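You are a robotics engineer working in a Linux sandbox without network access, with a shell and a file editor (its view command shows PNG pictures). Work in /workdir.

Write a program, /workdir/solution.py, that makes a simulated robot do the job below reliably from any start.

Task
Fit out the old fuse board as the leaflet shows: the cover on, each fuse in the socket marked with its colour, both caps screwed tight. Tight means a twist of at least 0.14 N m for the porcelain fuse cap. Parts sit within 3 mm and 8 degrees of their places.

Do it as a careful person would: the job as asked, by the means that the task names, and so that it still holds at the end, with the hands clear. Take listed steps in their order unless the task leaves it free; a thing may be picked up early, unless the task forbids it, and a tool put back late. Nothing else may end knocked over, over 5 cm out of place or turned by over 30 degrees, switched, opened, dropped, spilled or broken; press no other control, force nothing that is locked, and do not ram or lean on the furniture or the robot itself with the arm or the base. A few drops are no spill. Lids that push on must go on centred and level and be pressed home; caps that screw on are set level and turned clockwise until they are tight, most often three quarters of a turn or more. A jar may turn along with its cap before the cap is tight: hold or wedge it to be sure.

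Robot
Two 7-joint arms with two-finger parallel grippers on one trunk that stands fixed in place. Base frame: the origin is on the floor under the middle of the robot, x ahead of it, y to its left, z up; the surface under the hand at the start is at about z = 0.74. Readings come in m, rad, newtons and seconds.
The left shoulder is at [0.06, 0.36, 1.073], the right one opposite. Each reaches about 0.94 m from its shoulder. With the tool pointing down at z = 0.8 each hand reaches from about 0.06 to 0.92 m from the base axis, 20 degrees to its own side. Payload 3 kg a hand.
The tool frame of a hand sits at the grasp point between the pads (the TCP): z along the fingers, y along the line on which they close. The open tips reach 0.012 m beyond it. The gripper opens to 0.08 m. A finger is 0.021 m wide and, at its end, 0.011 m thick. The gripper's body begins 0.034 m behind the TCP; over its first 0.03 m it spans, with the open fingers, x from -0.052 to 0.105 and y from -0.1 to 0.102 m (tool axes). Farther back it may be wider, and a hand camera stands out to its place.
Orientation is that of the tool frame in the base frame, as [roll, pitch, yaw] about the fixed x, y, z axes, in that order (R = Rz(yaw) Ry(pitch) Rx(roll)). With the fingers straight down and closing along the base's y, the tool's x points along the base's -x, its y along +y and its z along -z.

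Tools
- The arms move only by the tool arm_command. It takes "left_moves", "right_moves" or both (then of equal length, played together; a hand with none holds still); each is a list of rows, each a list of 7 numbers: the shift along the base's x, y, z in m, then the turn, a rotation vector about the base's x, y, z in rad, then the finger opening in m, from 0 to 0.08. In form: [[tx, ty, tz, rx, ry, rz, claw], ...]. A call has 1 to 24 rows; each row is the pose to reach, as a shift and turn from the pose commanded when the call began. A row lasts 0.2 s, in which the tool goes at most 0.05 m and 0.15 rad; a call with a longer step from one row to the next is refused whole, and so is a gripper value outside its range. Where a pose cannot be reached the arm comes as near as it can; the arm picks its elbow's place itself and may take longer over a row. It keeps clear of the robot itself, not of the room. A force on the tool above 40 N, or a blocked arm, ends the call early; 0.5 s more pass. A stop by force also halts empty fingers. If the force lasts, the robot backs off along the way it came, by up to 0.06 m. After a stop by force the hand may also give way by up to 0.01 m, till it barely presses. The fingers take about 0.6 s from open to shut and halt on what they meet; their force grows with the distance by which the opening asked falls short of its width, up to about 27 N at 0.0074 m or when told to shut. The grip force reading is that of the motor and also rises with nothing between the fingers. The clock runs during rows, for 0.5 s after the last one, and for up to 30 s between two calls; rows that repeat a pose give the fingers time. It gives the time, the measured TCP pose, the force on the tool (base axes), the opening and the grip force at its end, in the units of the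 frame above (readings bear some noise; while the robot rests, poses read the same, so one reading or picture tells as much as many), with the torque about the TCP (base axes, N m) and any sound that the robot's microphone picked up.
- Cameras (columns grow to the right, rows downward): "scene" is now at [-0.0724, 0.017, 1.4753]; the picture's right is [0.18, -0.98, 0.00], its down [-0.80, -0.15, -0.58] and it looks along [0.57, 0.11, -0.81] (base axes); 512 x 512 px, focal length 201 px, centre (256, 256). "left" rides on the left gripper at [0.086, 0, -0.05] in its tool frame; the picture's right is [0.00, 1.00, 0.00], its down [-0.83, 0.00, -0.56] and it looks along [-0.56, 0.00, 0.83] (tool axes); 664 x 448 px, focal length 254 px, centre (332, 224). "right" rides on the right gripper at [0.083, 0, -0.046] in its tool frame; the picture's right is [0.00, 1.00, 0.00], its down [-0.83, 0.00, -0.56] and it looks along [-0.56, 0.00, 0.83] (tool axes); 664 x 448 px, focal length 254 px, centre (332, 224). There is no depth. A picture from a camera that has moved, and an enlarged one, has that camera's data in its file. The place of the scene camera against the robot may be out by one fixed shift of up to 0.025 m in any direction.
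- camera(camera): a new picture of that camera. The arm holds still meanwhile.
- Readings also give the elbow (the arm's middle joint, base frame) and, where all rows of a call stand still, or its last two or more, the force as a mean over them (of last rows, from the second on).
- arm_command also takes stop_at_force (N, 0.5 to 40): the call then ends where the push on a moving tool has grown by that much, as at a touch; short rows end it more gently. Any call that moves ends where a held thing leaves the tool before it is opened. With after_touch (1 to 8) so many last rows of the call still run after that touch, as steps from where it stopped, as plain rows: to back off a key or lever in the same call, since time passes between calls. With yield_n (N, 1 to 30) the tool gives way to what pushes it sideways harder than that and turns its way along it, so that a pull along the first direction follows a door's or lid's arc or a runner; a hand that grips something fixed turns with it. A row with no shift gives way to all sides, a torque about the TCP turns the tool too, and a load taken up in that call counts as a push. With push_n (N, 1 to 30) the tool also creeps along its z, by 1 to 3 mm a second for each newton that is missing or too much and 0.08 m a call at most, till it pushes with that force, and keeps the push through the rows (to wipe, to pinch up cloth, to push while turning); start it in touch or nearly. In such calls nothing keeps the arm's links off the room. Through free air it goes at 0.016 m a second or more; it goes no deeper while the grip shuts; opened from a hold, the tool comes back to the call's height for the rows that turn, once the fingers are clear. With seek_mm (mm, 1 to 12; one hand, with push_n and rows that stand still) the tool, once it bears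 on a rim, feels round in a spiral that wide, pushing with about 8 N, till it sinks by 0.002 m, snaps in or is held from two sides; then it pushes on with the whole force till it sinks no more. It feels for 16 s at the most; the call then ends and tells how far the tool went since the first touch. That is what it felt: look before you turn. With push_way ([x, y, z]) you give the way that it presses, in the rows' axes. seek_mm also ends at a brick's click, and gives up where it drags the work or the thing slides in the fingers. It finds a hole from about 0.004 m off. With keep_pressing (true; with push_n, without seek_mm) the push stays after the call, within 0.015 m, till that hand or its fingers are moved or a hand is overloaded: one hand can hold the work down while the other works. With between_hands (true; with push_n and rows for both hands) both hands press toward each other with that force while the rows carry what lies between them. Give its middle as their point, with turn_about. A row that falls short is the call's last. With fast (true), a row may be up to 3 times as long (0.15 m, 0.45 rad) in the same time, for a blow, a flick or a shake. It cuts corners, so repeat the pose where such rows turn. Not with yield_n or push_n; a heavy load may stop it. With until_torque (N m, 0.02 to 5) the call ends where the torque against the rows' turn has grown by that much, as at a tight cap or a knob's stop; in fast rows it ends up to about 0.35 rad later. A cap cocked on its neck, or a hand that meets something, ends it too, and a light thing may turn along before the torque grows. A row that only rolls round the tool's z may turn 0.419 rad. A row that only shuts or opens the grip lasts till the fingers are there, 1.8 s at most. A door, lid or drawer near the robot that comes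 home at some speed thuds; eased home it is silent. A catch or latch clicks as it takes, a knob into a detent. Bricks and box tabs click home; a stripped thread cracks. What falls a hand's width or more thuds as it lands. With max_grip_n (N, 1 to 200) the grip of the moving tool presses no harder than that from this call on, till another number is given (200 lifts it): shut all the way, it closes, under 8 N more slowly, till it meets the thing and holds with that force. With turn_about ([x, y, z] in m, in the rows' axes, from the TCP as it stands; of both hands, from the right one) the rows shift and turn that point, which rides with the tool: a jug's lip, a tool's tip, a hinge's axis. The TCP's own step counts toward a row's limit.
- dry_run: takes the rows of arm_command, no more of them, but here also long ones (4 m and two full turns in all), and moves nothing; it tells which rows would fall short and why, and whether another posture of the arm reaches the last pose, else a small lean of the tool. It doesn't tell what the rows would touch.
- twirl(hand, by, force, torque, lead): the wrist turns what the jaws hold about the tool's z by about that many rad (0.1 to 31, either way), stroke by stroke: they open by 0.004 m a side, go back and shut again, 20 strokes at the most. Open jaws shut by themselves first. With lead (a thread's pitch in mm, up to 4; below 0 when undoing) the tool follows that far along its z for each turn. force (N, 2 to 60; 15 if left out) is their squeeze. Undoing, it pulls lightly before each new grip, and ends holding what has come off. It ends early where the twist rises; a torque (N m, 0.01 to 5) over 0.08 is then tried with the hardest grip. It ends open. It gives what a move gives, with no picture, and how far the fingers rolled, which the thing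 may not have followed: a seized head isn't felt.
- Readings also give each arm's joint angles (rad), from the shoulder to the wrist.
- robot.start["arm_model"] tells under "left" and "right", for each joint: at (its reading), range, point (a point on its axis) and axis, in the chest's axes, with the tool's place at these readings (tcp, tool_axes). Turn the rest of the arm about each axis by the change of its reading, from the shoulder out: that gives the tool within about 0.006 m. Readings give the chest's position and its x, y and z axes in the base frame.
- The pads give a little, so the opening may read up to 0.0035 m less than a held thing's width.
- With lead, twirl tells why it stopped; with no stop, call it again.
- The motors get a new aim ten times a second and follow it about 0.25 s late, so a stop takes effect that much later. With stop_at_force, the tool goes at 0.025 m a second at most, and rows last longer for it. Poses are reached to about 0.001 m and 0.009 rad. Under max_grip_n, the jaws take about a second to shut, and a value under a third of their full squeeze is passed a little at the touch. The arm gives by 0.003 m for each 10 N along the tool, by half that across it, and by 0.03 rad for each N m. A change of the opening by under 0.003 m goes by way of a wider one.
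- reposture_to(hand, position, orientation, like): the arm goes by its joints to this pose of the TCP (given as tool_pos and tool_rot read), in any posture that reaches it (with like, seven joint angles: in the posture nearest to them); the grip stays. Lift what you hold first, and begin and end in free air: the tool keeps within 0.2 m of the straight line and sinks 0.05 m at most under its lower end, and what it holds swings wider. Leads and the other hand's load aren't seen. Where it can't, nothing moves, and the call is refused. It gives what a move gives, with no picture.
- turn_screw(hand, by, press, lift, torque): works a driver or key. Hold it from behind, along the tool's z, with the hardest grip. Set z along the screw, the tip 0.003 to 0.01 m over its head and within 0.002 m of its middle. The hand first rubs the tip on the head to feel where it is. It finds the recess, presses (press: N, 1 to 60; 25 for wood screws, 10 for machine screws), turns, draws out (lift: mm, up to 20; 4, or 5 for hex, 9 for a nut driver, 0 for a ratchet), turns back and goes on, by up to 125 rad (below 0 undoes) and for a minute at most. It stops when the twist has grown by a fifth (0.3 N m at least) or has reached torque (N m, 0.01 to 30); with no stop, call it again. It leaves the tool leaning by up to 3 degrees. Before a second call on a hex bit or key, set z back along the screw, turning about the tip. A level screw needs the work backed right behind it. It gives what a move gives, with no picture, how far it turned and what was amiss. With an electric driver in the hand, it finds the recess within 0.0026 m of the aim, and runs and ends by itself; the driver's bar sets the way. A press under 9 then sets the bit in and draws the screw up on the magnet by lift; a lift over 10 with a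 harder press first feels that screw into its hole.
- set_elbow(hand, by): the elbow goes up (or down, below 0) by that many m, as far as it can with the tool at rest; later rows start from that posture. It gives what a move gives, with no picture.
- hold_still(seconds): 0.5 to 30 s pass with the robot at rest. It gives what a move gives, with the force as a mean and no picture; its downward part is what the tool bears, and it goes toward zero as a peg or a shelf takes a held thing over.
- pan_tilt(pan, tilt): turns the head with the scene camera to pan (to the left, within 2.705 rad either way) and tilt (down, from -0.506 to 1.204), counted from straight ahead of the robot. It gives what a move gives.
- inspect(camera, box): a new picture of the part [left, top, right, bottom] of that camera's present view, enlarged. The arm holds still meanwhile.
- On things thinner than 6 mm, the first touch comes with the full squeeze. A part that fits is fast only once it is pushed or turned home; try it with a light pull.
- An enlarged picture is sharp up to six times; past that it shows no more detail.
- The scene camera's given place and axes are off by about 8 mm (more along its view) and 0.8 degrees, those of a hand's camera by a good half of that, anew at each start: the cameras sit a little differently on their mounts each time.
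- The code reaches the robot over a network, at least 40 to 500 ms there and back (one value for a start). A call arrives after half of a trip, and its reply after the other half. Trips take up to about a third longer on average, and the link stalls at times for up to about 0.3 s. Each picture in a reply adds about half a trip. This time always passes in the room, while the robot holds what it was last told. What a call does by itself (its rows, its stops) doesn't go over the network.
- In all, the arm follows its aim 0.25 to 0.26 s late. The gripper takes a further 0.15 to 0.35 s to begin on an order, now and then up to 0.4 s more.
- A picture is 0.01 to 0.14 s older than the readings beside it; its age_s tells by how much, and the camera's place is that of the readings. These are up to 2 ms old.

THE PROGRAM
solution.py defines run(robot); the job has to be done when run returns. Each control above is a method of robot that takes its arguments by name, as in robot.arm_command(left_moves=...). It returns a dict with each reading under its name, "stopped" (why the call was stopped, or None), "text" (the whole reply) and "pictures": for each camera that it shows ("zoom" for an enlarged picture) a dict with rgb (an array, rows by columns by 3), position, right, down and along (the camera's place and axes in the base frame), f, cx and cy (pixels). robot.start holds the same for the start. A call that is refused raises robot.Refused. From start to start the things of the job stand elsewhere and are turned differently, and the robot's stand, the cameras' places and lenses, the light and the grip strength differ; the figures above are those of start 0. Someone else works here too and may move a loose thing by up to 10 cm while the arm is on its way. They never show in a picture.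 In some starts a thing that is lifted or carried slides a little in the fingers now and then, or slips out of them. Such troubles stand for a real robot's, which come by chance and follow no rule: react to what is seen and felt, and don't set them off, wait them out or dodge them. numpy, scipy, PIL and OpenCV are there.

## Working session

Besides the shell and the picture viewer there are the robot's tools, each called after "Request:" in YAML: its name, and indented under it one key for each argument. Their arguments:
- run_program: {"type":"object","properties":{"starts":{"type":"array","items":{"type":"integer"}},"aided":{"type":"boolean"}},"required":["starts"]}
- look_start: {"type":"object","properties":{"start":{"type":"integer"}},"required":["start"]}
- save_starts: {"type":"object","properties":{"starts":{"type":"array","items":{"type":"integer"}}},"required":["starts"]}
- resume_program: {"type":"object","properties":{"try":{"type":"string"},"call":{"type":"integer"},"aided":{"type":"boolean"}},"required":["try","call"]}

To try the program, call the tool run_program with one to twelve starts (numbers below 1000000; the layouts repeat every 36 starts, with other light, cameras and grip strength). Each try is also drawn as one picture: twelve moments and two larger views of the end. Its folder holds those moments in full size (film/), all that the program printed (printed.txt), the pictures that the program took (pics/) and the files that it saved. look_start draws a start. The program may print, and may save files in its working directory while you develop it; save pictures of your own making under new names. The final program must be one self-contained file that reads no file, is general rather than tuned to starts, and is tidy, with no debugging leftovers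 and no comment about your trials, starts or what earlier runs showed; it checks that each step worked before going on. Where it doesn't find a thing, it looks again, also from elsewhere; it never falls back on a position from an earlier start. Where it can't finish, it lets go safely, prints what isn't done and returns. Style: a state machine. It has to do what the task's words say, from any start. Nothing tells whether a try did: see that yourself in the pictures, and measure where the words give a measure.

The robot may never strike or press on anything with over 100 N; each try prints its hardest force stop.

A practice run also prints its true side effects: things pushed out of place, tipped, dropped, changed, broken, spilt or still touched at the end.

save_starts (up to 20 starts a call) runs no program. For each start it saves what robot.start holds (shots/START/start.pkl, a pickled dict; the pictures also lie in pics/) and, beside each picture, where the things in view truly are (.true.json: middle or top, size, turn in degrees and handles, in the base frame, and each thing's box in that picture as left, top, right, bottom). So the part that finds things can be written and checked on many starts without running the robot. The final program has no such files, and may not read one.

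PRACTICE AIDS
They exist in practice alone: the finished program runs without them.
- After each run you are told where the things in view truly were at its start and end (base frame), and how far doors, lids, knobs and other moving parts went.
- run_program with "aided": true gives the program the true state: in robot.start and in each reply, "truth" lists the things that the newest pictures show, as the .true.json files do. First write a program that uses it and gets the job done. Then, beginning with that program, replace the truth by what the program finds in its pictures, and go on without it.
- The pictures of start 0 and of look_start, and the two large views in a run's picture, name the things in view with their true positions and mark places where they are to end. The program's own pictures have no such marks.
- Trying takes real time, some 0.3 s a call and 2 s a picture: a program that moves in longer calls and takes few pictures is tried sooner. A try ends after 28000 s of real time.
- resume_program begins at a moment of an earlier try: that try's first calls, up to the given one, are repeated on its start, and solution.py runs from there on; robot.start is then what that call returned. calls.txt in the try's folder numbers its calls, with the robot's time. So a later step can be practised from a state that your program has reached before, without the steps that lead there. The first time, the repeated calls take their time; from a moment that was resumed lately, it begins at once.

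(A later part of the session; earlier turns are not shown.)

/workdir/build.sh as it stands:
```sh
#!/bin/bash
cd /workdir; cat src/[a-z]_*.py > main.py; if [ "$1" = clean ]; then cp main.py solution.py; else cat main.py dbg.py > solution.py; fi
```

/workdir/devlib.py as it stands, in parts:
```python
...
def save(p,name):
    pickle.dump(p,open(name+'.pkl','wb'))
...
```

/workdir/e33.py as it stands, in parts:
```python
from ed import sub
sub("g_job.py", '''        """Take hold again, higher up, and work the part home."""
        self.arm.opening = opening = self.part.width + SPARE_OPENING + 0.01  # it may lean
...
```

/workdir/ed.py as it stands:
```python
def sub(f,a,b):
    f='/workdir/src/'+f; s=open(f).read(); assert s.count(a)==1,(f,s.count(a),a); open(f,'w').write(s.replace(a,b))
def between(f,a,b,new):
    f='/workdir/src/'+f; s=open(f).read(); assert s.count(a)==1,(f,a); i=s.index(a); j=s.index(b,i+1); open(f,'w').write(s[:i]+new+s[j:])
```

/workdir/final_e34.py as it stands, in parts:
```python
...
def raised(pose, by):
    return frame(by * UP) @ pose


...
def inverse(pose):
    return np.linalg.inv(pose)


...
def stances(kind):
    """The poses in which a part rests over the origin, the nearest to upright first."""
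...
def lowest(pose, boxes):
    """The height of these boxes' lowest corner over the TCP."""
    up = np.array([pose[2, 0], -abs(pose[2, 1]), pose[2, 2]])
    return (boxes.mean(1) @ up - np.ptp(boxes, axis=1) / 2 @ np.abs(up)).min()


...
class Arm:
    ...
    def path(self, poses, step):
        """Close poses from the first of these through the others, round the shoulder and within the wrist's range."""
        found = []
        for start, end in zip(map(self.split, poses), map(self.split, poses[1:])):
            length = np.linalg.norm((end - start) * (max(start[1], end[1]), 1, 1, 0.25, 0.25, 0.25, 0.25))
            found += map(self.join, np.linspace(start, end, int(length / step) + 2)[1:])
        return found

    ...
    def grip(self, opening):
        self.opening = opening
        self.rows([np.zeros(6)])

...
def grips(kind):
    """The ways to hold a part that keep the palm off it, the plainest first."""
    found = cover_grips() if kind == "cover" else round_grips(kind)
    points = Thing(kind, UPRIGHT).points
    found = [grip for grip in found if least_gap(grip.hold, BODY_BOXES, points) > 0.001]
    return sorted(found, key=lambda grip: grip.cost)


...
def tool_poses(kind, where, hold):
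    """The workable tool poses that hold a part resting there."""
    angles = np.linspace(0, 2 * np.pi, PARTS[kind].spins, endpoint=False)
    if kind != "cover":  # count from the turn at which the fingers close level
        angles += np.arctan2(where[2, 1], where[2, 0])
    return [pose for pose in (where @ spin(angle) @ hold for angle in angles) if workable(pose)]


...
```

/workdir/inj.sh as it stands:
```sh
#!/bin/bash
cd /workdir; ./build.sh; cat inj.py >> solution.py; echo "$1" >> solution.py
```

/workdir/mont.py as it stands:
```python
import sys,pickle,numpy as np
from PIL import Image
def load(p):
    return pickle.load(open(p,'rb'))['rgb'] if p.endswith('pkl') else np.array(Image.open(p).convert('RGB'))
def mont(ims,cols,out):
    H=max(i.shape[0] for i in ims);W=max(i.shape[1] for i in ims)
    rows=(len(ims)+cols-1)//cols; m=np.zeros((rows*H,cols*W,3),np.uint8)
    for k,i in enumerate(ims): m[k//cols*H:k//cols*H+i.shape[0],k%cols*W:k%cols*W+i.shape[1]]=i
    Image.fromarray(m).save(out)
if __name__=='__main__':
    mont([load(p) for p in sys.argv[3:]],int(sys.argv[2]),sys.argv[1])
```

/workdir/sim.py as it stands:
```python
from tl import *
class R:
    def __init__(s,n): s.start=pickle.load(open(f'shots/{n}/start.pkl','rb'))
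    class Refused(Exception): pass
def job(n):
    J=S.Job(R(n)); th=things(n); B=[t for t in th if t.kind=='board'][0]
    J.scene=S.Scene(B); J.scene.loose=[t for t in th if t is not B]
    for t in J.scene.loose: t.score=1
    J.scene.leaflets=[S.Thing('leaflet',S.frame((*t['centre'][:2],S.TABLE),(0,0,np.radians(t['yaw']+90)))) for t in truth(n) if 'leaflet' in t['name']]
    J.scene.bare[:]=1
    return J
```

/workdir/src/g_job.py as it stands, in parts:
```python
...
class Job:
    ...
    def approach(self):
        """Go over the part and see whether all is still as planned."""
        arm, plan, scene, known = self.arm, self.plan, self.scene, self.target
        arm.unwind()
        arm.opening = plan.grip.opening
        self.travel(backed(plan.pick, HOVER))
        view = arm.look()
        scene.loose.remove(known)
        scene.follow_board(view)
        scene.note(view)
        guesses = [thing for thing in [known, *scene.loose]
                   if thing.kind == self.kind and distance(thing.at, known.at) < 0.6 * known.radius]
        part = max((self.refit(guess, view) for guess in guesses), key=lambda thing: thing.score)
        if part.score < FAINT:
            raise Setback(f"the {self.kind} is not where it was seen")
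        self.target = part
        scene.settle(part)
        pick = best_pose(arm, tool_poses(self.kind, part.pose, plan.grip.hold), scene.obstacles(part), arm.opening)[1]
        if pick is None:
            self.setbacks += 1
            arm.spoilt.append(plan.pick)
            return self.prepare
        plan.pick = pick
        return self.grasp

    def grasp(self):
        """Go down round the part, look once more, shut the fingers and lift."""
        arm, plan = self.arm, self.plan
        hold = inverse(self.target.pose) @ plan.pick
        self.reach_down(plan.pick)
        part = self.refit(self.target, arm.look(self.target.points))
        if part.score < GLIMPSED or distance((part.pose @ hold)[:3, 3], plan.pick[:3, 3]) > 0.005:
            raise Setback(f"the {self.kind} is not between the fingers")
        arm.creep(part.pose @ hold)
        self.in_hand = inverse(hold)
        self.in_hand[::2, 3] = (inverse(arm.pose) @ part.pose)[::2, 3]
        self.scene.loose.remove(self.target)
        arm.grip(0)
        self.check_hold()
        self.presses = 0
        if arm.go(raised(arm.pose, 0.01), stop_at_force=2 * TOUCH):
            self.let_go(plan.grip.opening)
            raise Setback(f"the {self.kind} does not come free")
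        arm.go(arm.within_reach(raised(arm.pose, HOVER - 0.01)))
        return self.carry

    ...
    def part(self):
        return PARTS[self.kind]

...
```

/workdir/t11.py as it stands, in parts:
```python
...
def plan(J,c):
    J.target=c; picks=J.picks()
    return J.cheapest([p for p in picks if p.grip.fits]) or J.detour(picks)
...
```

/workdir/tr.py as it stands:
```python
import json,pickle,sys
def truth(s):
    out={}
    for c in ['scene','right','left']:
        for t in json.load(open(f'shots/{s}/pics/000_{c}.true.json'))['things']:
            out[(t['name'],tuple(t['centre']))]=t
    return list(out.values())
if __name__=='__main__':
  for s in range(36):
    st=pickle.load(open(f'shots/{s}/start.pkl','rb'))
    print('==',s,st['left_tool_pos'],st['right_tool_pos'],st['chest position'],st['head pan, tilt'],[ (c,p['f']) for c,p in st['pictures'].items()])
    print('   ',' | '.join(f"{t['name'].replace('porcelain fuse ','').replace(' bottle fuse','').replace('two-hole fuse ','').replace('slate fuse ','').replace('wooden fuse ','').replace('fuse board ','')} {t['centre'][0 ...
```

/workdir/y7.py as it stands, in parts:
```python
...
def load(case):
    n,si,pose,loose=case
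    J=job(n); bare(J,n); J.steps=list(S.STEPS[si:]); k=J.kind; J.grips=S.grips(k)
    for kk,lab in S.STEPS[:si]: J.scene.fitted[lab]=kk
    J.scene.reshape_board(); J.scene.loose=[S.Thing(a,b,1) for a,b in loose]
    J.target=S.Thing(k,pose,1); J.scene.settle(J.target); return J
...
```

```bash
cd /workdir && cat > sheet.py <<'E'
import sys,glob,os
from PIL import Image, ImageDraw
run,lo,hi=sys.argv[1],int(sys.argv[2]),int(sys.argv[3])
fs=sorted(f for f in glob.glob(f'runs/{run}/pics/*.png') if lo<=int(os.path.basename(f)[:3])<=hi)
W,H,C=332,224,5
im=Image.new('RGB',(W*C,H*((len(fs)+C-1)//C)))
for i,f in enumerate(fs):
    t=Image.open(f).convert('RGB').resize((W,H)); ImageDraw.Draw(t).text((4,4),os.path.basename(f)[:-4],fill=(255,255,0)); im.paste(t,(i%C*W,i//C*H))
im.save(sys.argv[4])
E
for r in 271 273 275 269; do ls runs/052_start$r/pics/*.png | xargs -n1 basename | sed 's/.png//;s/_right/r/;s/_zoom/z/;s/_left/l/' | tr '\n' ' '; echo; done
```

```text
000l 000r 000_scene 006r 007z 010r 011z 013r 014z 017r 019r 022r 026z 033r 034z 049r 051r 054r 058z 065r 066z 076r 079r 090r 093r 096r 099z 106r 107z 120r 122r 125r 128z 135r 136z 146r 148r 206r 208r 210r 214z 223r 225r 228r 230z 232z 234z 237r 240z 249r 251r 254z 262r 264r 266r 268z 271z 273z 276r 279z 285z 294r 296r 298r 300z 302z 304z 306r 310z 316r 317z 328r 330r 331z 339r 341r 391r 393r 
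000l 000r 000_scene 006r 007z 009r 010z 013r 014z 017r 019r 022r 026z 037r 040r 045r 048z 050z 053z 056z 058z 061z 067l 068z 070l 071z 073l 074z 077l 079l 083l 086z 094z 105l 108l 112l 117z 119z 121z 126l 130z 138l 143l 146l 147z 160l 162l 167l 170z 177l 178z 188l 190l 193l 196z 202l 203z 213l 215l 217l 221z 227l 228z 238l 240l 292l 294l 297l 300z 306l 307z 316l 318l 367l 369l 
000l 000r 000_scene 006r 007z 012r 013z 016r 017z 020r 022r 028r 032z 039r 040z 057r 059r 063r 066z 074r 075z 086r 089r 092r 095z 102r 103z 113r 116r 119r 122z 132r 134r 136r 141z 143z 147z 152r 155z 162r 163z 171r 174r 224r 226r 229r 232z 238r 239z 249r 251r 303r 305r 
000l 000r 000_scene 005r 006z 008r 009z 012r 013z 016r 018r 021r 025z 032r 033z 049r 051r 054r 058z 065r 066z 078r 080r 091r 094r 097r 100z 107r 108z 118r 121r 124r 127z 134r 135z 145r 147r 203r 205r 208r 213r 215r 219r 222z 224z 226z 231r 234z 240r 241z 251r 253r 307r 310r 
```

```bash
cd /workdir && python3 sheet.py 052_start271 210 341 s271.png && python3 sheet.py 052_start273 22 162 s273.png
```

```text
(no output)
```

View /workdir/s271.png

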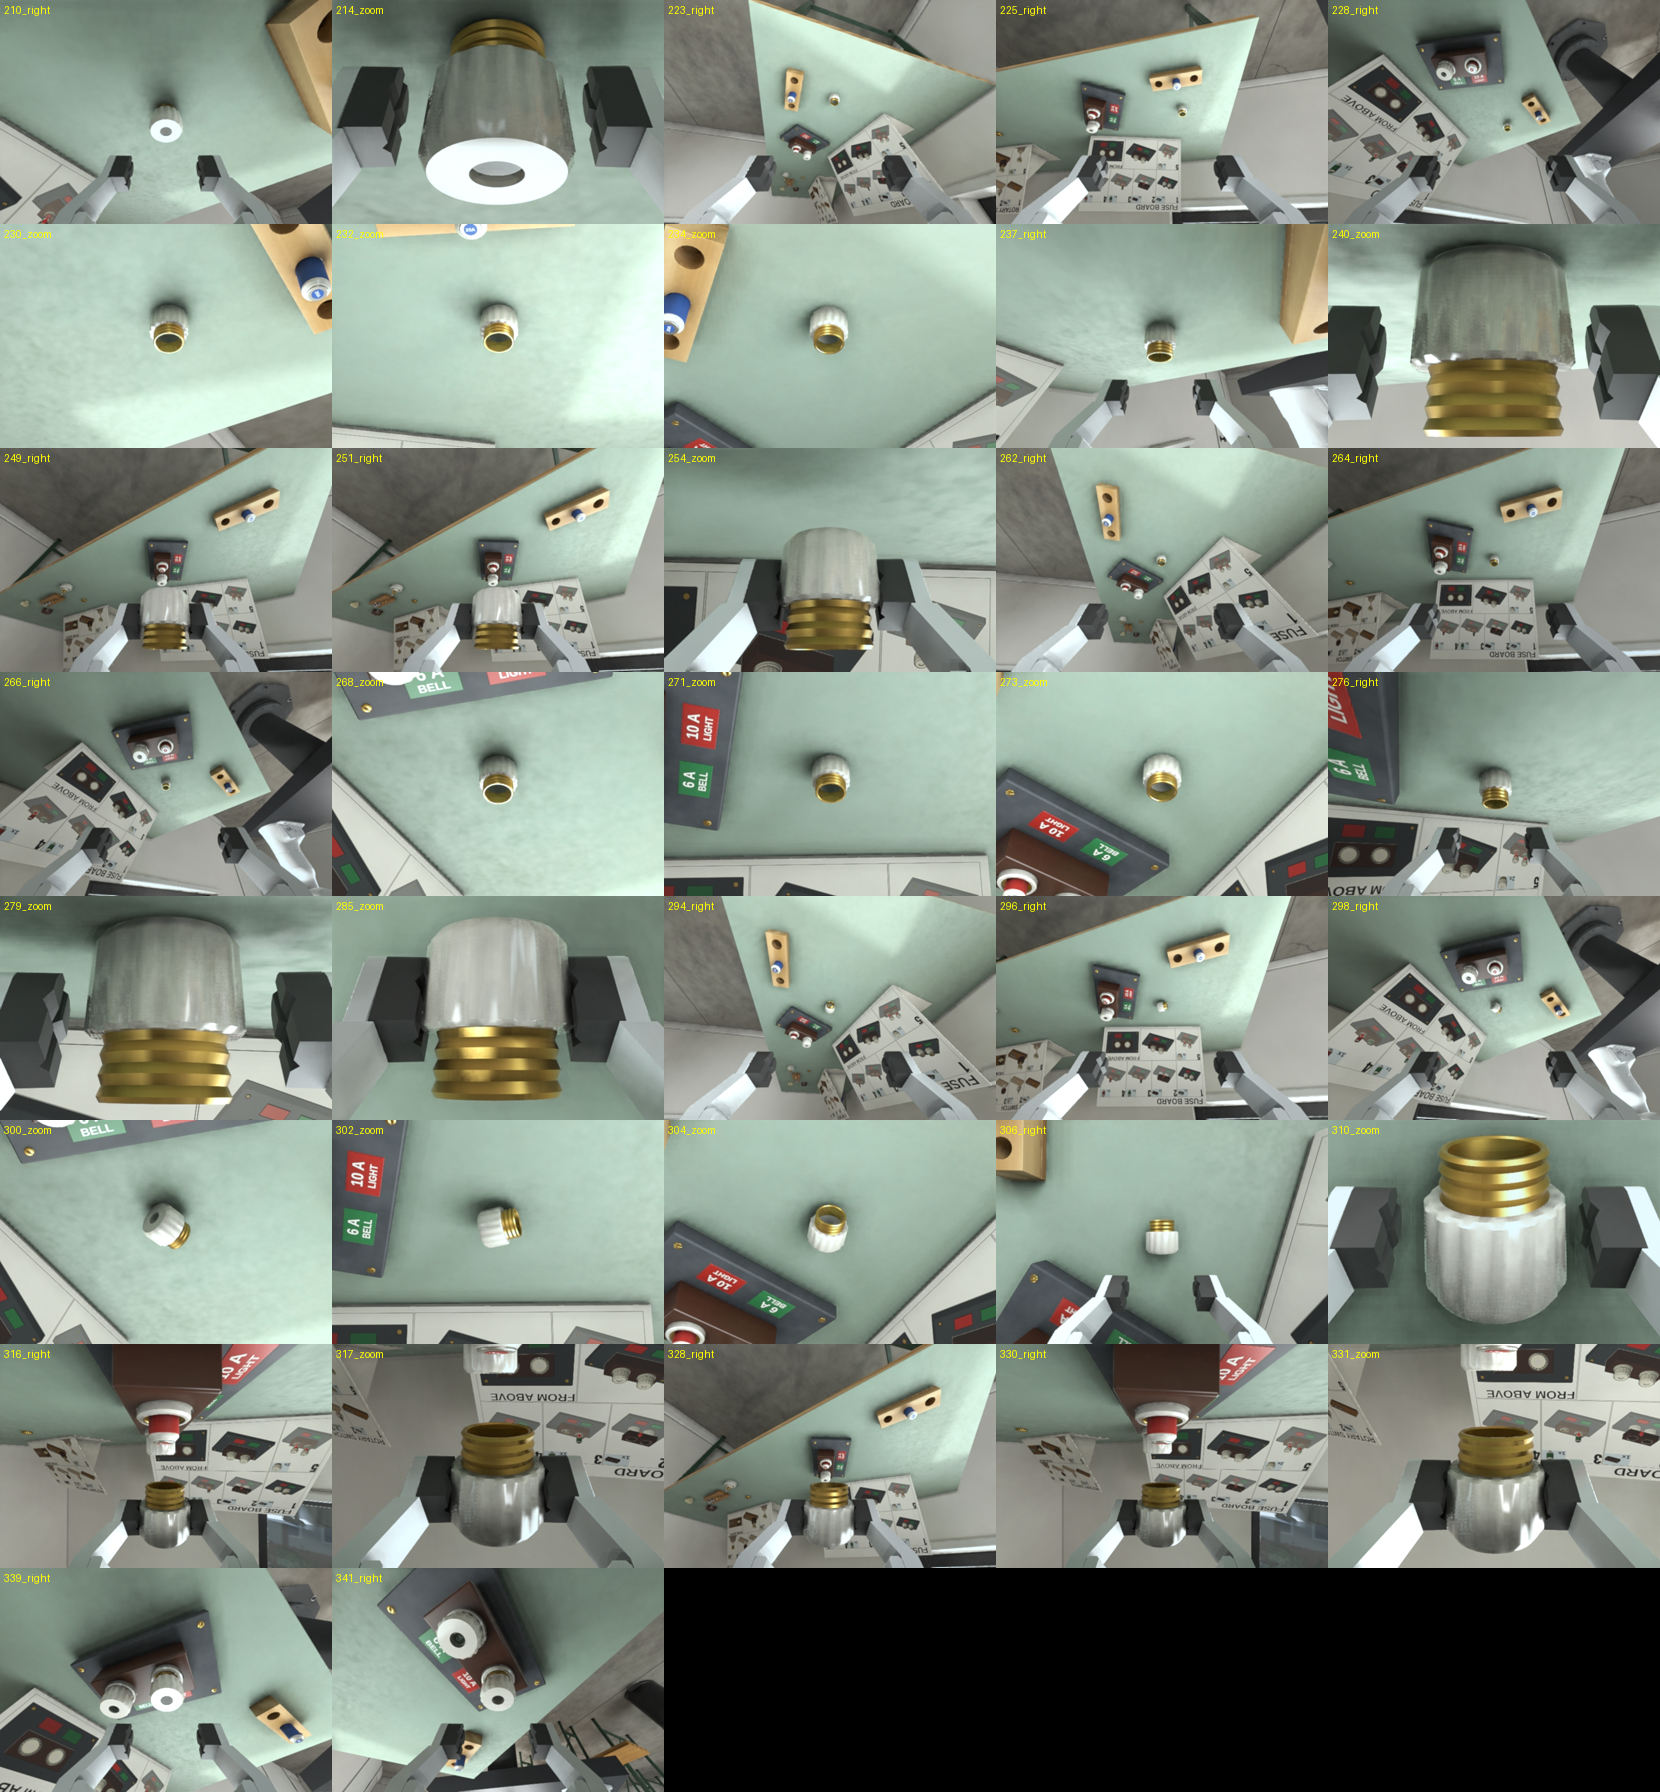

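View /workdir/s273.png

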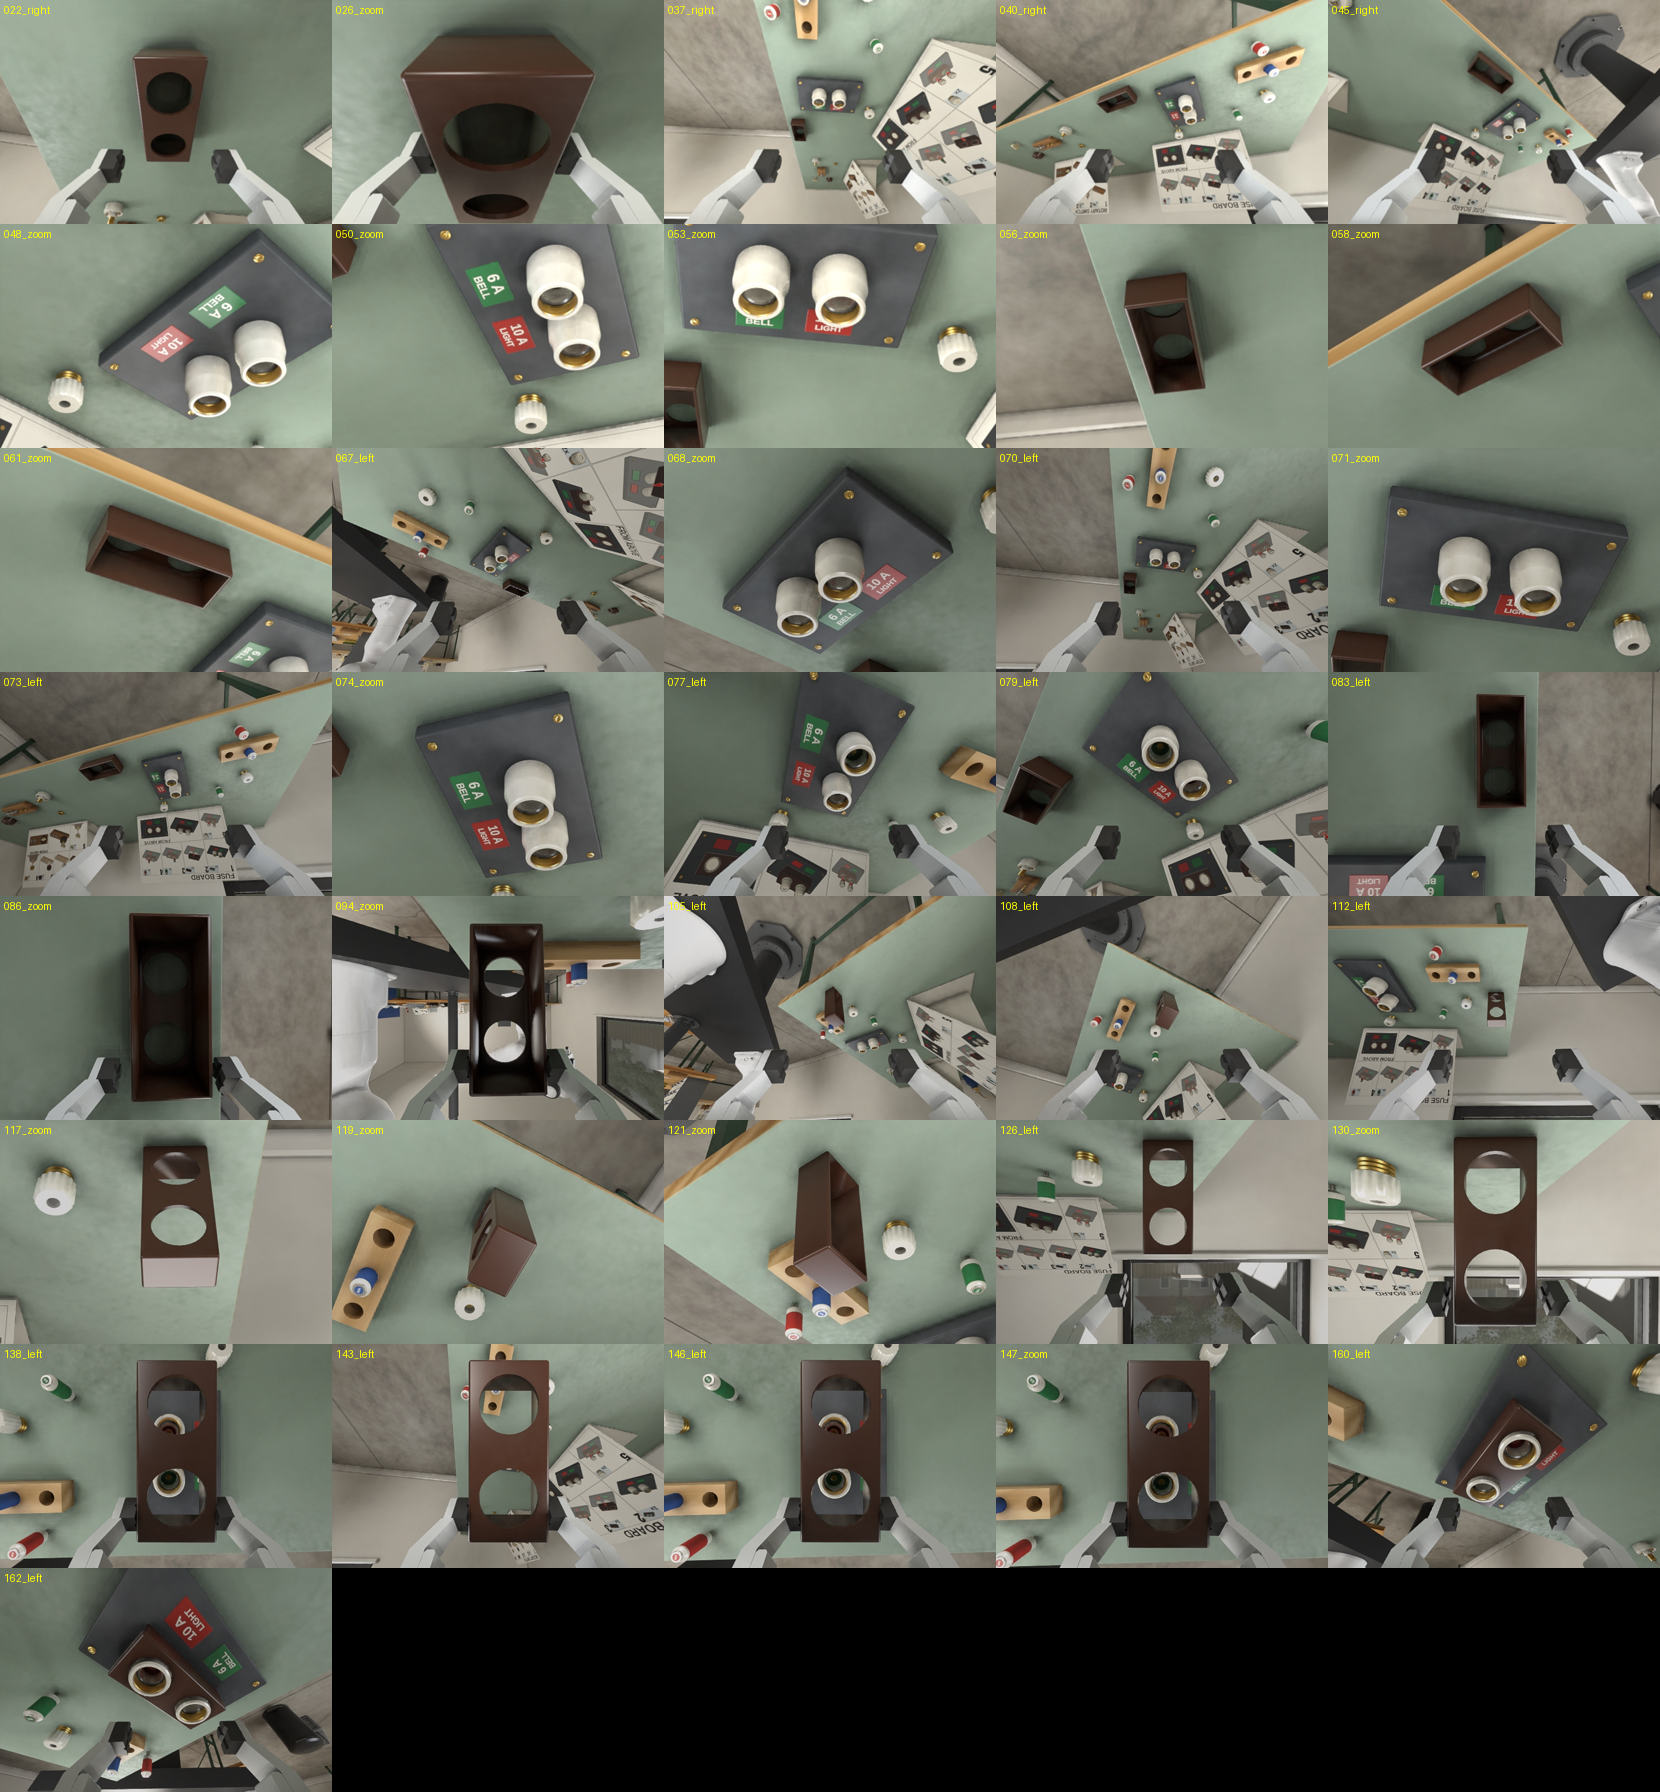

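```bash
cd /workdir && for r in 180 182; do grep -v "    v[0-9]\|loose" runs/048_start$r/log.txt | grep -B26 -A22 -m1 "cannot be brought" | cut -c1-200; echo ======; done
```

```text
      fit[<genexpr>] cap score 0.20 at [0.6073, 0.0004, 0.7947] moved [ 0.5  0.5 -2.9] tilt 6.3
      fit[<genexpr>] cap score 0.17 at [0.608, 0.0019, 0.7936] moved [ 1.2  0.5 -3.9] tilt 4.8
      fit[<genexpr>] cap score 0.13 at [0.6061, 0.0022, 0.7961] moved [ 0.5  0.  -1.5] tilt 6.4
   IDENTIFY v61 at [0.652 0.081 0.762] -> score 0.70 support 136 middle [0.652 0.079 0.757] z-axis [ 0.002 -0.019 -1.   ] tilt 179
      TRUTH [0.652, 0.078, 0.756] yaw -152.0 tilt 180 [0.74, 0.773]
      TRUTH [0.573, -0.052, 0.809] yaw 95.0 tilt 0 [0.792, 0.825]
   cpu 13.0
491.1 PREPARE [('cap', 'red')]
   plan: cost 4.45 left pick [-0.443  0.655  0.76  -0.386  0.156  0.    -0.749] gripcost 2.00 spot [0.441 0.281 0.765]
   cpu 23.9
491.1 APPROACH [('cap', 'red')]
      523.9 arm_command 2 rows  pos [0.6441, 0.3147, 1.1209] gap 0.0802 F [-0.6, -0.3, -0.2] Tz 0.01 W-0.7  
      526.2 reposture_to 0 rows  pos [0.6441, 0.315, 1.1204] gap 0.0802 F [0.2, 1.1, 0.5] Tz 0.01 W-0.0 J[0.0, 0.1, 0.0, 1.9, 0.2, 1.2, -1.6]  
      529.5 arm_command 10 rows  pos [0.6615, 0.1002, 0.816] gap 0.0480 F [-0.6, 0.1, 1.2] Tz 0.01 W0.2  
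      fit[refit] cap score 0.72 at [0.6507, 0.0785, 0.7732] moved [-1.  -0.7  0.1] tilt 178.9
      fit[refit] cap score 0.72 at [0.6507, 0.0785, 0.7732] moved [-1.  -0.7  0.1] tilt 178.9
529.5 GRASP [('cap', 'red')]
      532.1 arm_command 1 rows  pos [0.6591, 0.1007, 0.8133] gap 0.0480 F [-0.4, 0.1, 0.2] Tz -0.04 W0.2  
      534.9 arm_command 2 rows {'stop_at_force': 4} pos [0.6511, 0.0795, 0.7618] gap 0.0480 F [-0.3, 0.7, -0.3] Tz -0.02 W0.1  
      fit[refit] cap score 0.66 at [0.651, 0.0787, 0.7737] moved [0.3 0.2 0.5] tilt 178.9
      fit[refit] cap score 0.64 at [0.651, 0.0787, 0.7737] moved [0.3 0.2 0.5] tilt 178.9
      536.2 arm_command 2 rows {'stop_at_force': 4} pos [0.6511, 0.079, 0.7606] gap 0.0480 F [-0.3, 0.4, 1.1] Tz 0.01 W0.2  
      537.9 arm_command 1 rows  pos [0.6512, 0.079, 0.7606] gap 0.0328 F [-0.7, 0.1, 0.3] Tz 0.00 W0.2  
      538.9 arm_command 1 rows {'stop_at_force': 8} pos [0.6514, 0.079, 0.77] gap 0.0328 F [0.5, -0.1, -1.4] Tz 0.01 W0.2  
      539.9 arm_command 2 rows  pos [0.6511, 0.0798, 0.8199] gap 0.0328 F [-0.3, 0.2, -0.5] Tz 0.02 W0.2  
539.9 CARRY [('cap', 'red')]
  !! Setback('the cap cannot be brought to its place as it is held')
539.9 RECOVER [('cap', 'red')]
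      541.7 arm_command 6 rows  pos [0.6514, 0.0794, 1.0508] gap 0.0328 F [-0.1, 0.0, -0.3] Tz -0.01 W0.1  
      544.7 arm_command 11 rows  pos [0.395, 0.1164, 1.0496] gap 0.0328 F [-0.6, 0.2, 0.0] Tz -0.01 W0.4  
544.7 CARRY [('cap', 'red')]
  !! Setback('the cap cannot be brought to its place as it is held')
544.7 RECOVER [('cap', 'red')]
      545.7 arm_command 1 rows  pos [0.396, 0.116, 1.0496] gap 0.0328 F [-0.6, -0.2, -1.1] Tz 0.01 W0.4  
545.7 SET_ASIDE [('cap', 'red')]
   cpu 129.1
545.7 CARRY [('cap', 'red')]
      578.6 arm_command 11 rows  pos [0.76, -0.0009, 0.7895] gap 0.0328 F [0.0, -0.5, 0.3] Tz 0.05 W0.2  
578.6 PUT_DOWN [('cap', 'red')]
      fit[measure_hold] cap score 0.71 at [0.761, -0.0014, 0.801] moved [ 0.5 -0.  -1.6] tilt 175.7
      fit[measure_hold] cap score 0.19 at [0.7619, -0.0031, 0.7973] moved [ 1.5 -1.7 -0.3] tilt 176.3
      fit[measure_hold] cap score 0.23 at [0.7597, -0.0003, 0.7917] moved [-0.8  1.1 -0.9] tilt 177.0
      fit[measure_hold] cap score 0.20 at [0.7613, -0.0031, 0.788] moved [ 0.8 -1.7  0.4] tilt 176.4
      fit[measure_hold] cap score 0.09 at [0.7614, -0.003, 0.7852] moved [ 1.  -1.6  2.6] tilt 178.4
      fit[measure_hold] cap score 0.00 at [0.7605, -0.0014, 0.7776] moved [0. 0. 0.] tilt 179.5
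      580.7 arm_command 1 rows {'stop_at_force': 4} pos [0.7597, 0.0009, 0.7715] gap 0.0328 F [0.6, 0.0, 0.1] Tz 0.02 W0.3  
      582.3 arm_command 5 rows {'stop_at_force': 4} pos [0.76, -0.0002, 0.7659] gap 0.0328 F [0.0, 0.3, -1.0] Tz 0.02 W0.3  
      584.0 arm_command 5 rows {'stop_at_force': 4} pos [0.7591, -0.0002, 0.7611] gap 0.0328 F [-0.1, -0.1, 0.3] Tz -0.01 W0.3 stopped in row 5 (left hand): the force on the tool changed by as much as
      585.2 arm_command 1 rows  pos [0.7591, -0.0002, 0.7611] gap 0.0476 F [0.6, -0.3, -0.1] Tz -0.02 W0.3  
======
      fit[<genexpr>] cap score 0.00 at [0.3723, -0.4678, 0.7976] moved [0. 0. 0.] tilt 5.6
      fit[<genexpr>] cap score 0.00 at [0.3736, -0.4671, 0.7976] moved [0. 0. 0.] tilt 5.6
   IDENTIFY v62 at [ 0.421 -0.702  0.752] -> score 0.75 support 192 middle [ 0.42  -0.7    0.757] z-axis [ 0.011 -0.008 -1.   ] tilt 179
      TRUTH [0.345, -0.41, 0.809] yaw 105.0 tilt 0 [0.792, 0.825]
      TRUTH [0.42, -0.7, 0.756] yaw 158.0 tilt 180 [0.74, 0.773]
   cpu 12.7
567.0 PREPARE [('cap', 'red')]
   plan: cost 4.10 right pick [-0.757  0.495  0.759 -0.039 -0.41   0.    -0.107] gripcost 2.00 spot [ 0.49  -0.676  0.765]
   cpu 18.1
567.0 APPROACH [('cap', 'red')]
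      592.6 arm_command 2 rows  pos [0.49, -0.469, 1.1205] gap 0.0798 F [0.9, 0.3, -0.5] Tz -0.02 W-1.3  
      595.0 reposture_to 0 rows  pos [0.4905, -0.469, 1.12] gap 0.0798 F [0.4, -0.4, -0.3] Tz 0.02 W-0.3 J[-0.4, -0.4, 0.2, 2.3, -0.1, 1.2, 1.7]  
      599.5 arm_command 13 rows  pos [0.3956, -0.6968, 0.8122] gap 0.0480 F [0.0, -0.3, -0.2] Tz -0.03 W0.1  
      fit[refit] cap score 0.87 at [0.4207, -0.6998, 0.7721] moved [ 0.8 -0.1 -0.9] tilt 179.2
      fit[refit] cap score 0.88 at [0.4208, -0.6998, 0.772] moved [ 0.9 -0.1 -1. ] tilt 179.2
   cpu 3.8
599.5 GRASP [('cap', 'red')]
      603.3 arm_command 1 rows  pos [0.3974, -0.6981, 0.8143] gap 0.0480 F [-0.4, 0.7, 1.1] Tz 0.00 W0.1  
      606.2 arm_command 2 rows {'stop_at_force': 4} pos [0.419, -0.6992, 0.7633] gap 0.0480 F [0.3, 0.3, -0.5] Tz -0.01 W0.1  
      fit[refit] cap score 0.53 at [0.4202, -0.6998, 0.7722] moved [-0.5  0.   0.2] tilt 179.2
      fit[refit] cap score 0.52 at [0.4202, -0.6998, 0.7722] moved [-0.5  0.   0.2] tilt 179.2
      607.8 arm_command 4 rows {'stop_at_force': 4} pos [0.4206, -0.7007, 0.7591] gap 0.0480 F [0.3, 0.0, 0.8] Tz -0.02 W0.1  
      609.8 arm_command 1 rows  pos [0.4208, -0.7006, 0.759] gap 0.0328 F [0.9, 0.0, -0.1] Tz 0.04 W0.1  
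      610.8 arm_command 1 rows {'stop_at_force': 8} pos [0.4205, -0.7006, 0.7679] gap 0.0328 F [-0.1, -0.2, -0.4] Tz 0.03 W0.1  
      611.7 arm_command 2 rows  pos [0.4202, -0.7014, 0.8183] gap 0.0328 F [0.3, 0.1, 0.2] Tz 0.00 W0.1  
611.7 CARRY [('cap', 'red')]
  !! Setback('the cap cannot be brought to its place as it is held')
611.7 RECOVER [('cap', 'red')]
      613.5 arm_command 6 rows  pos [0.42, -0.7015, 1.0528] gap 0.0328 F [0.1, -0.3, -0.3] Tz 0.01 W0.2  
      615.5 arm_command 7 rows  pos [0.329, -0.4393, 1.0481] gap 0.0328 F [-0.6, 0.8, -0.6] Tz 0.01 W-0.4  
615.5 CARRY [('cap', 'red')]
  !! Setback('the cap cannot be brought to its place as it is held')
615.5 RECOVER [('cap', 'red')]
      616.4 arm_command 1 rows  pos [0.3281, -0.4407, 1.0494] gap 0.0328 F [-0.1, 0.2, -1.0] Tz 0.01 W-0.4  
616.4 SET_ASIDE [('cap', 'red')]
   cpu 149.0
616.4 CARRY [('cap', 'red')]
      649.5 arm_command 8 rows  pos [0.4584, -0.5984, 0.7883] gap 0.0328 F [0.5, 0.4, -0.7] Tz 0.01 W-0.8  
649.5 PUT_DOWN [('cap', 'red')]
      fit[measure_hold] cap score 0.54 at [0.4577, -0.5988, 0.8022] moved [-0.4 -0.3  0.8] tilt 178.1
      fit[measure_hold] cap score 0.26 at [0.4547, -0.5987, 0.7963] moved [-3.4 -0.3 -0.1] tilt 175.9
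      fit[measure_hold] cap score 0.10 at [0.4587, -0.5982, 0.791] moved [ 0.6  0.3 -0.4] tilt 176.4
      fit[measure_hold] cap score 0.12 at [0.4583, -0.5988, 0.7882] moved [ 0.1 -0.3  1.7] tilt 178.1
      fit[measure_hold] cap score 0.00 at [0.4581, -0.5984, 0.7815] moved [0. 0. 0.] tilt 179.8
      fit[measure_hold] cap score 0.00 at [0.4581, -0.5984, 0.7765] moved [0. 0. 0.] tilt 179.8
      651.8 arm_command 1 rows {'stop_at_force': 4} pos [0.4624, -0.5996, 0.7705] gap 0.0328 F [-0.5, 0.4, -1.2] Tz -0.01 W-0.8  
      654.2 arm_command 5 rows {'stop_at_force': 4} pos [0.4616, -0.6006, 0.7638] gap 0.0328 F [0.2, 0.2, 0.8] Tz -0.03 W-0.8  
      655.8 arm_command 5 rows {'stop_at_force': 4} pos [0.4615, -0.6005, 0.759] gap 0.0328 F [0.2, -0.5, -0.1] Tz 0.02 W-0.8 stopped in row 5 (right hand): the force on the tool changed by as much as
      657.0 arm_command 1 rows  pos [0.4615, -0.6005, 0.759] gap 0.0475 F [-0.1, -0.4, 0.1] Tz 0.00 W-0.8  
======
```

```bash
cd /workdir && export OMP_NUM_THREADS=1 OPENBLAS_NUM_THREADS=1 && head -20 tl.py && for r in 180 182; do grep -A12 -m1 "cannot be brought" runs/048_start$r/log.txt | grep "  v[0-9]"; done; cat > r3.py <<'E'
from sim import *
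import sys
for run,v in (('048_start180',66),('048_start182',67)):
    d=pickle.load(open(f'runs/{run}/v{v:03d}.pkl','rb'))
    ih=d['in_hand']; hold=S.inverse(ih); print(run, 'hold',np.round(hold[:3,3]*1000,1), hold[:3,2])
    g=[g for g in S.grips('cap') if abs(g.cost-2)<1e-6 and abs(g.hold[2,2]-hold[2,2])<0.02]
    for x in g: print('  grip',np.round(x.hold[:3,3]*1000,1),x.hold[:3,2])
    for st in S.stances('cap'):
        where=S.raised(st,S.TABLE)
        for h in [hold]+[x.hold for x in g]:
            ps=S.tool_poses('cap',where,h)
            print('   ',np.round(st[2,2],2),[(round(p[2,2],2),round(p[2,1],2),round((p[2,3]+S.lowest(p,S.BODY_BOXES)-S.TABLE)*1000,1),round((p[2,3]+S.lowest(p,S.FINGER_BOXES+(0,0.024,0))-S.TABLE)*1000,1)) for p in ps][:5])
E
python3 r3.py
```

```text
import pickle,numpy as np,cv2,json,time
from scipy.spatial.transform import Rotation
import main as S
from tr import truth
from mont import mont
np.set_printoptions(precision=2,suppress=True,linewidth=200)
KIND={'slate fuse board':'board','two-hole fuse cover':'cover','red bottle fuse':'red fuse','green bottle fuse':'green fuse','porcelain fuse cap':'cap','wooden fuse stand':'stand'}
def toolpose(r,h): return S.frame(r[h+'_tool_pos'],Rotation.from_euler('xyz',r[h+'_tool_rot']).as_rotvec())
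def startview(s,h):
    st=pickle.load(open(f'shots/{s}/start.pkl','rb'))
    return S.View(st['pictures'][h],toolpose(st,h),st[h+'_opening'],np.zeros(6))
def pklview(f,mount):
    p=pickle.load(open(f,'rb')); r=p['reading']; h=p.get('hand','right')
    if h+'_tool_pos' in r: return S.View(p,toolpose(r,h),r[h+'_opening'],mount)
    v=S.View(p,np.eye(4),0.08,mount)
    cam=np.eye(4); cam[:3,:3]=np.array([[0,1,0],[-.8267,0,-.5625],[-.5625,0,.8267]]).T; cam[:3,3]=(0.0864,0,-0.05); v.tool=v.given@np.linalg.inv(cam); return v
def things(s):
    return [S.Thing(KIND[t['name']],S.frame((*t['centre'][:2],S.TABLE),(0,0,np.radians(t['yaw'])))) for t in truth(s) if t['name'] in KIND]
def overlay(v,ths,scale=2,crop=None,pad=25):
    im=cv2.resize(np.uint8(v.rgb),None,fx=scale,fy=scale,interpolation=cv2.INTER_CUBIC); allp=[]
    v066 whole
    v067 whole
    v067 whole
    v068 whole
048_start180 hold [-0.5 -0.4 13.1] [0.31 0.24 0.92]
  grip [-0.   0.  13.7] [0.39 0.   0.92]
  grip [-0.   0.  13.7] [-0.39  0.    0.92]
    1.0 []
    1.0 []
    1.0 []
    0.0 []
    0.0 []
    0.0 []
    -0.3 []
    -0.3 []
    -0.3 [(np.float64(-0.64), np.float64(0.0), np.float64(4.8), np.float64(4.7))]
    -1.0 [(np.float64(-0.92), np.float64(0.0), np.float64(9.9), np.float64(4.6)), (np.float64(-0.92), np.float64(0.0), np.float64(9.9), np.float64(4.6)), (np.float64(-0.92), np.float64(0.0), np.float64(9.9), np.float64(4.6)), (np.float64(-0.92), np.float64(0.0), np.float64(9.9), np.float64(4.6)), (np.float64(-0.92), np.float64(0.0), np.float64(9.9), np.float64(4.6))]
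    -1.0 [(np.float64(-0.92), np.float64(0.0), np.float64(33.7), np.float64(4.0)), (np.float64(-0.92), np.float64(-0.0), np.float64(33.7), np.float64(4.0)), (np.float64(-0.92), np.float64(-0.0), np.float64(33.7), np.float64(4.0)), (np.float64(-0.92), np.float64(-0.0), np.float64(33.7), np.float64(4.0)), (np.float64(-0.92), np.float64(-0.0), np.float64(33.7), np.float64(4.0))]
    -1.0 [(np.float64(-0.92), np.float64(0.0), np.float64(9.4), np.float64(4.0)), (np.float64(-0.92), np.float64(-0.0), np.float64(9.4), np.float64(4.0)), (np.float64(-0.92), np.float64(-0.0), np.float64(9.4), np.float64(4.0)), (np.float64(-0.92), np.float64(-0.0), np.float64(9.4), np.float64(4.0)), (np.float64(-0.92), np.float64(-0.0), np.float64(9.4), np.float64(4.0))]
048_start182 hold [-0.2  0.1 13.2] [-0.33  0.21  0.92]
  grip [-0.   0.  13.7] [0.39 0.   0.92]
  grip [-0.   0.  13.7] [-0.39  0.    0.92]
    1.0 []
    1.0 []
    1.0 []
    0.0 []
    0.0 []
    0.0 []
    -0.3 []
    -0.3 []
    -0.3 [(np.float64(-0.64), np.float64(0.0), np.float64(4.8), np.float64(4.7))]
    -1.0 [(np.float64(-0.92), np.float64(0.0), np.float64(9.9), np.float64(4.5)), (np.float64(-0.92), np.float64(0.0), np.float64(9.9), np.float64(4.5)), (np.float64(-0.92), np.float64(0.0), np.float64(9.9), np.float64(4.5)), (np.float64(-0.92), np.float64(-0.0), np.float64(9.9), np.float64(4.5)), (np.float64(-0.92), np.float64(-0.0), np.float64(9.9), np.float64(4.5))]
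    -1.0 [(np.float64(-0.92), np.float64(0.0), np.float64(33.7), np.float64(4.0)), (np.float64(-0.92), np.float64(-0.0), np.float64(33.7), np.float64(4.0)), (np.float64(-0.92), np.float64(-0.0), np.float64(33.7), np.float64(4.0)), (np.float64(-0.92), np.float64(-0.0), np.float64(33.7), np.float64(4.0)), (np.float64(-0.92), np.float64(-0.0), np.float64(33.7), np.float64(4.0))]
    -1.0 [(np.float64(-0.92), np.float64(0.0), np.float64(9.4), np.float64(4.0)), (np.float64(-0.92), np.float64(-0.0), np.float64(9.4), np.float64(4.0)), (np.float64(-0.92), np.float64(-0.0), np.float64(9.4), np.float64(4.0)), (np.float64(-0.92), np.float64(-0.0), np.float64(9.4), np.float64(4.0)), (np.float64(-0.92), np.float64(-0.0), np.float64(9.4), np.float64(4.0))]
```

```bash
cd /workdir && python3 - <<'E'
from ed import *
sub('g_job.py','''        plan.pick = pick
        return self.grasp
''','''        plan.pick = pick
        part.pose = pick @ inverse(plan.grip.hold)  # its turn about its own axis now counts from the hand
        return self.grasp
''')
sub('g_job.py','''        arm, plan = self.arm, self.plan
        hold = inverse(self.target.pose) @ plan.pick
''','''        arm, plan, hold = self.arm, self.plan, self.plan.grip.hold
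''')
E
./build.sh; awk '{print $1,$2,$4}' runs/052_start271/calls.txt | grep -v arm_command | tr '\n' ';' | cut -c600-1100
```

```text
.3 inspect;192 366.1 camera;194 368.5 camera;196 370.8 camera;198 377.8 inspect;200 380.4 inspect;202 383.1 inspect;204 411.5 camera;207 417.2 inspect;214 426.9 reposture_to;216 430.1 camera;218 431.1 camera;220 464.1 inspect;228 476.0 camera;230 478.6 camera;232 481.1 camera;234 487.6 inspect;236 490.1 inspect;238 492.7 inspect;240 519.9 camera;243 525.6 inspect;249 535.6 inspect;257 550.3 camera;259 552.8 camera;261 555.6 camera;263 561.6 inspect;265 564.2 inspect;267 566.8 inspect;269 579.1 ca
```

Request:
resume_program:
  try: "052_start271"
  call: 191

```text
start 271: the program crashed; ended at 387 s after 0 calls; force stops 0; side effects: none; picture: runs/053_start271/film.png
truly, at the start (base frame, m): slate fuse board middle [0.732, -0.153, 0.771], turned -165.0 degrees; two-hole fuse cover middle [0.891, -0.26, 0.758], turned 71.0 degrees; red bottle fuse middle [0.595, -0.088, 0.765], turned 102.0 degrees; green bottle fuse middle [0.648, -0.025, 0.765], turned -42.0 degrees; porcelain fuse cap middle [0.631, 0.034, 0.756], turned 35.0 degrees; porcelain fuse cap middle [0.808, -0.35, 0.756], turned -49.0 degrees; blue bottle fuse middle [0.484, -0.018, 0.771], turned 135.0 degrees; wooden fuse stand middle [0.484, -0.018, 0.753], turned -45.0 degrees; fuse board leaflet middle [0.919, 0.079, 0.873], turned -60.0 degrees
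truly, at the end (base frame, m): slate fuse board middle [0.731, -0.154, 0.771], turned -165.0 degrees; two-hole fuse cover middle [0.735, -0.169, 0.779], turned 16.0 degrees; red bottle fuse middle [0.705, -0.177, 0.794], turned 53.0 degrees; green bottle fuse middle [0.766, -0.161, 0.794], turned -71.0 degrees; porcelain fuse cap middle [0.681, 0.1, 0.756], turned -105.0 degrees; porcelain fuse cap middle [0.818, -0.128, 0.777], turned -100.0 degrees; blue bottle fuse middle [0.484, -0.018, 0.771], turned 135.0 degrees; wooden fuse stand middle [0.484, -0.018, 0.753], turned -45.0 degrees
Traceback (most recent call last):
  File "solution.py", line 1651, in run
    Job(robot).run()
    ~~~^^^^^^^
  File "solution.py", line 1066, in __init__
    self.arms = [Arm(robot, side, readings) for side in ("right", "left")]
                 ~~~^^^^^^^^^^^^^^^^^^^^^^^
  File "solution.py", line 713, in __init__
    self.first_view = View(robot.start["pictures"][side], self.pose, self.gap, self.mount)
                           ~~~~~~~~~~~~~~~~~~~~~~~^^^^^^
KeyError: 'right'
```

```bash
cd /workdir && ./inj.sh 'DROP={"cap":1.0}; LIFT_SHARE=0.6; FLING=0.3'
```

```text
(no output)
```

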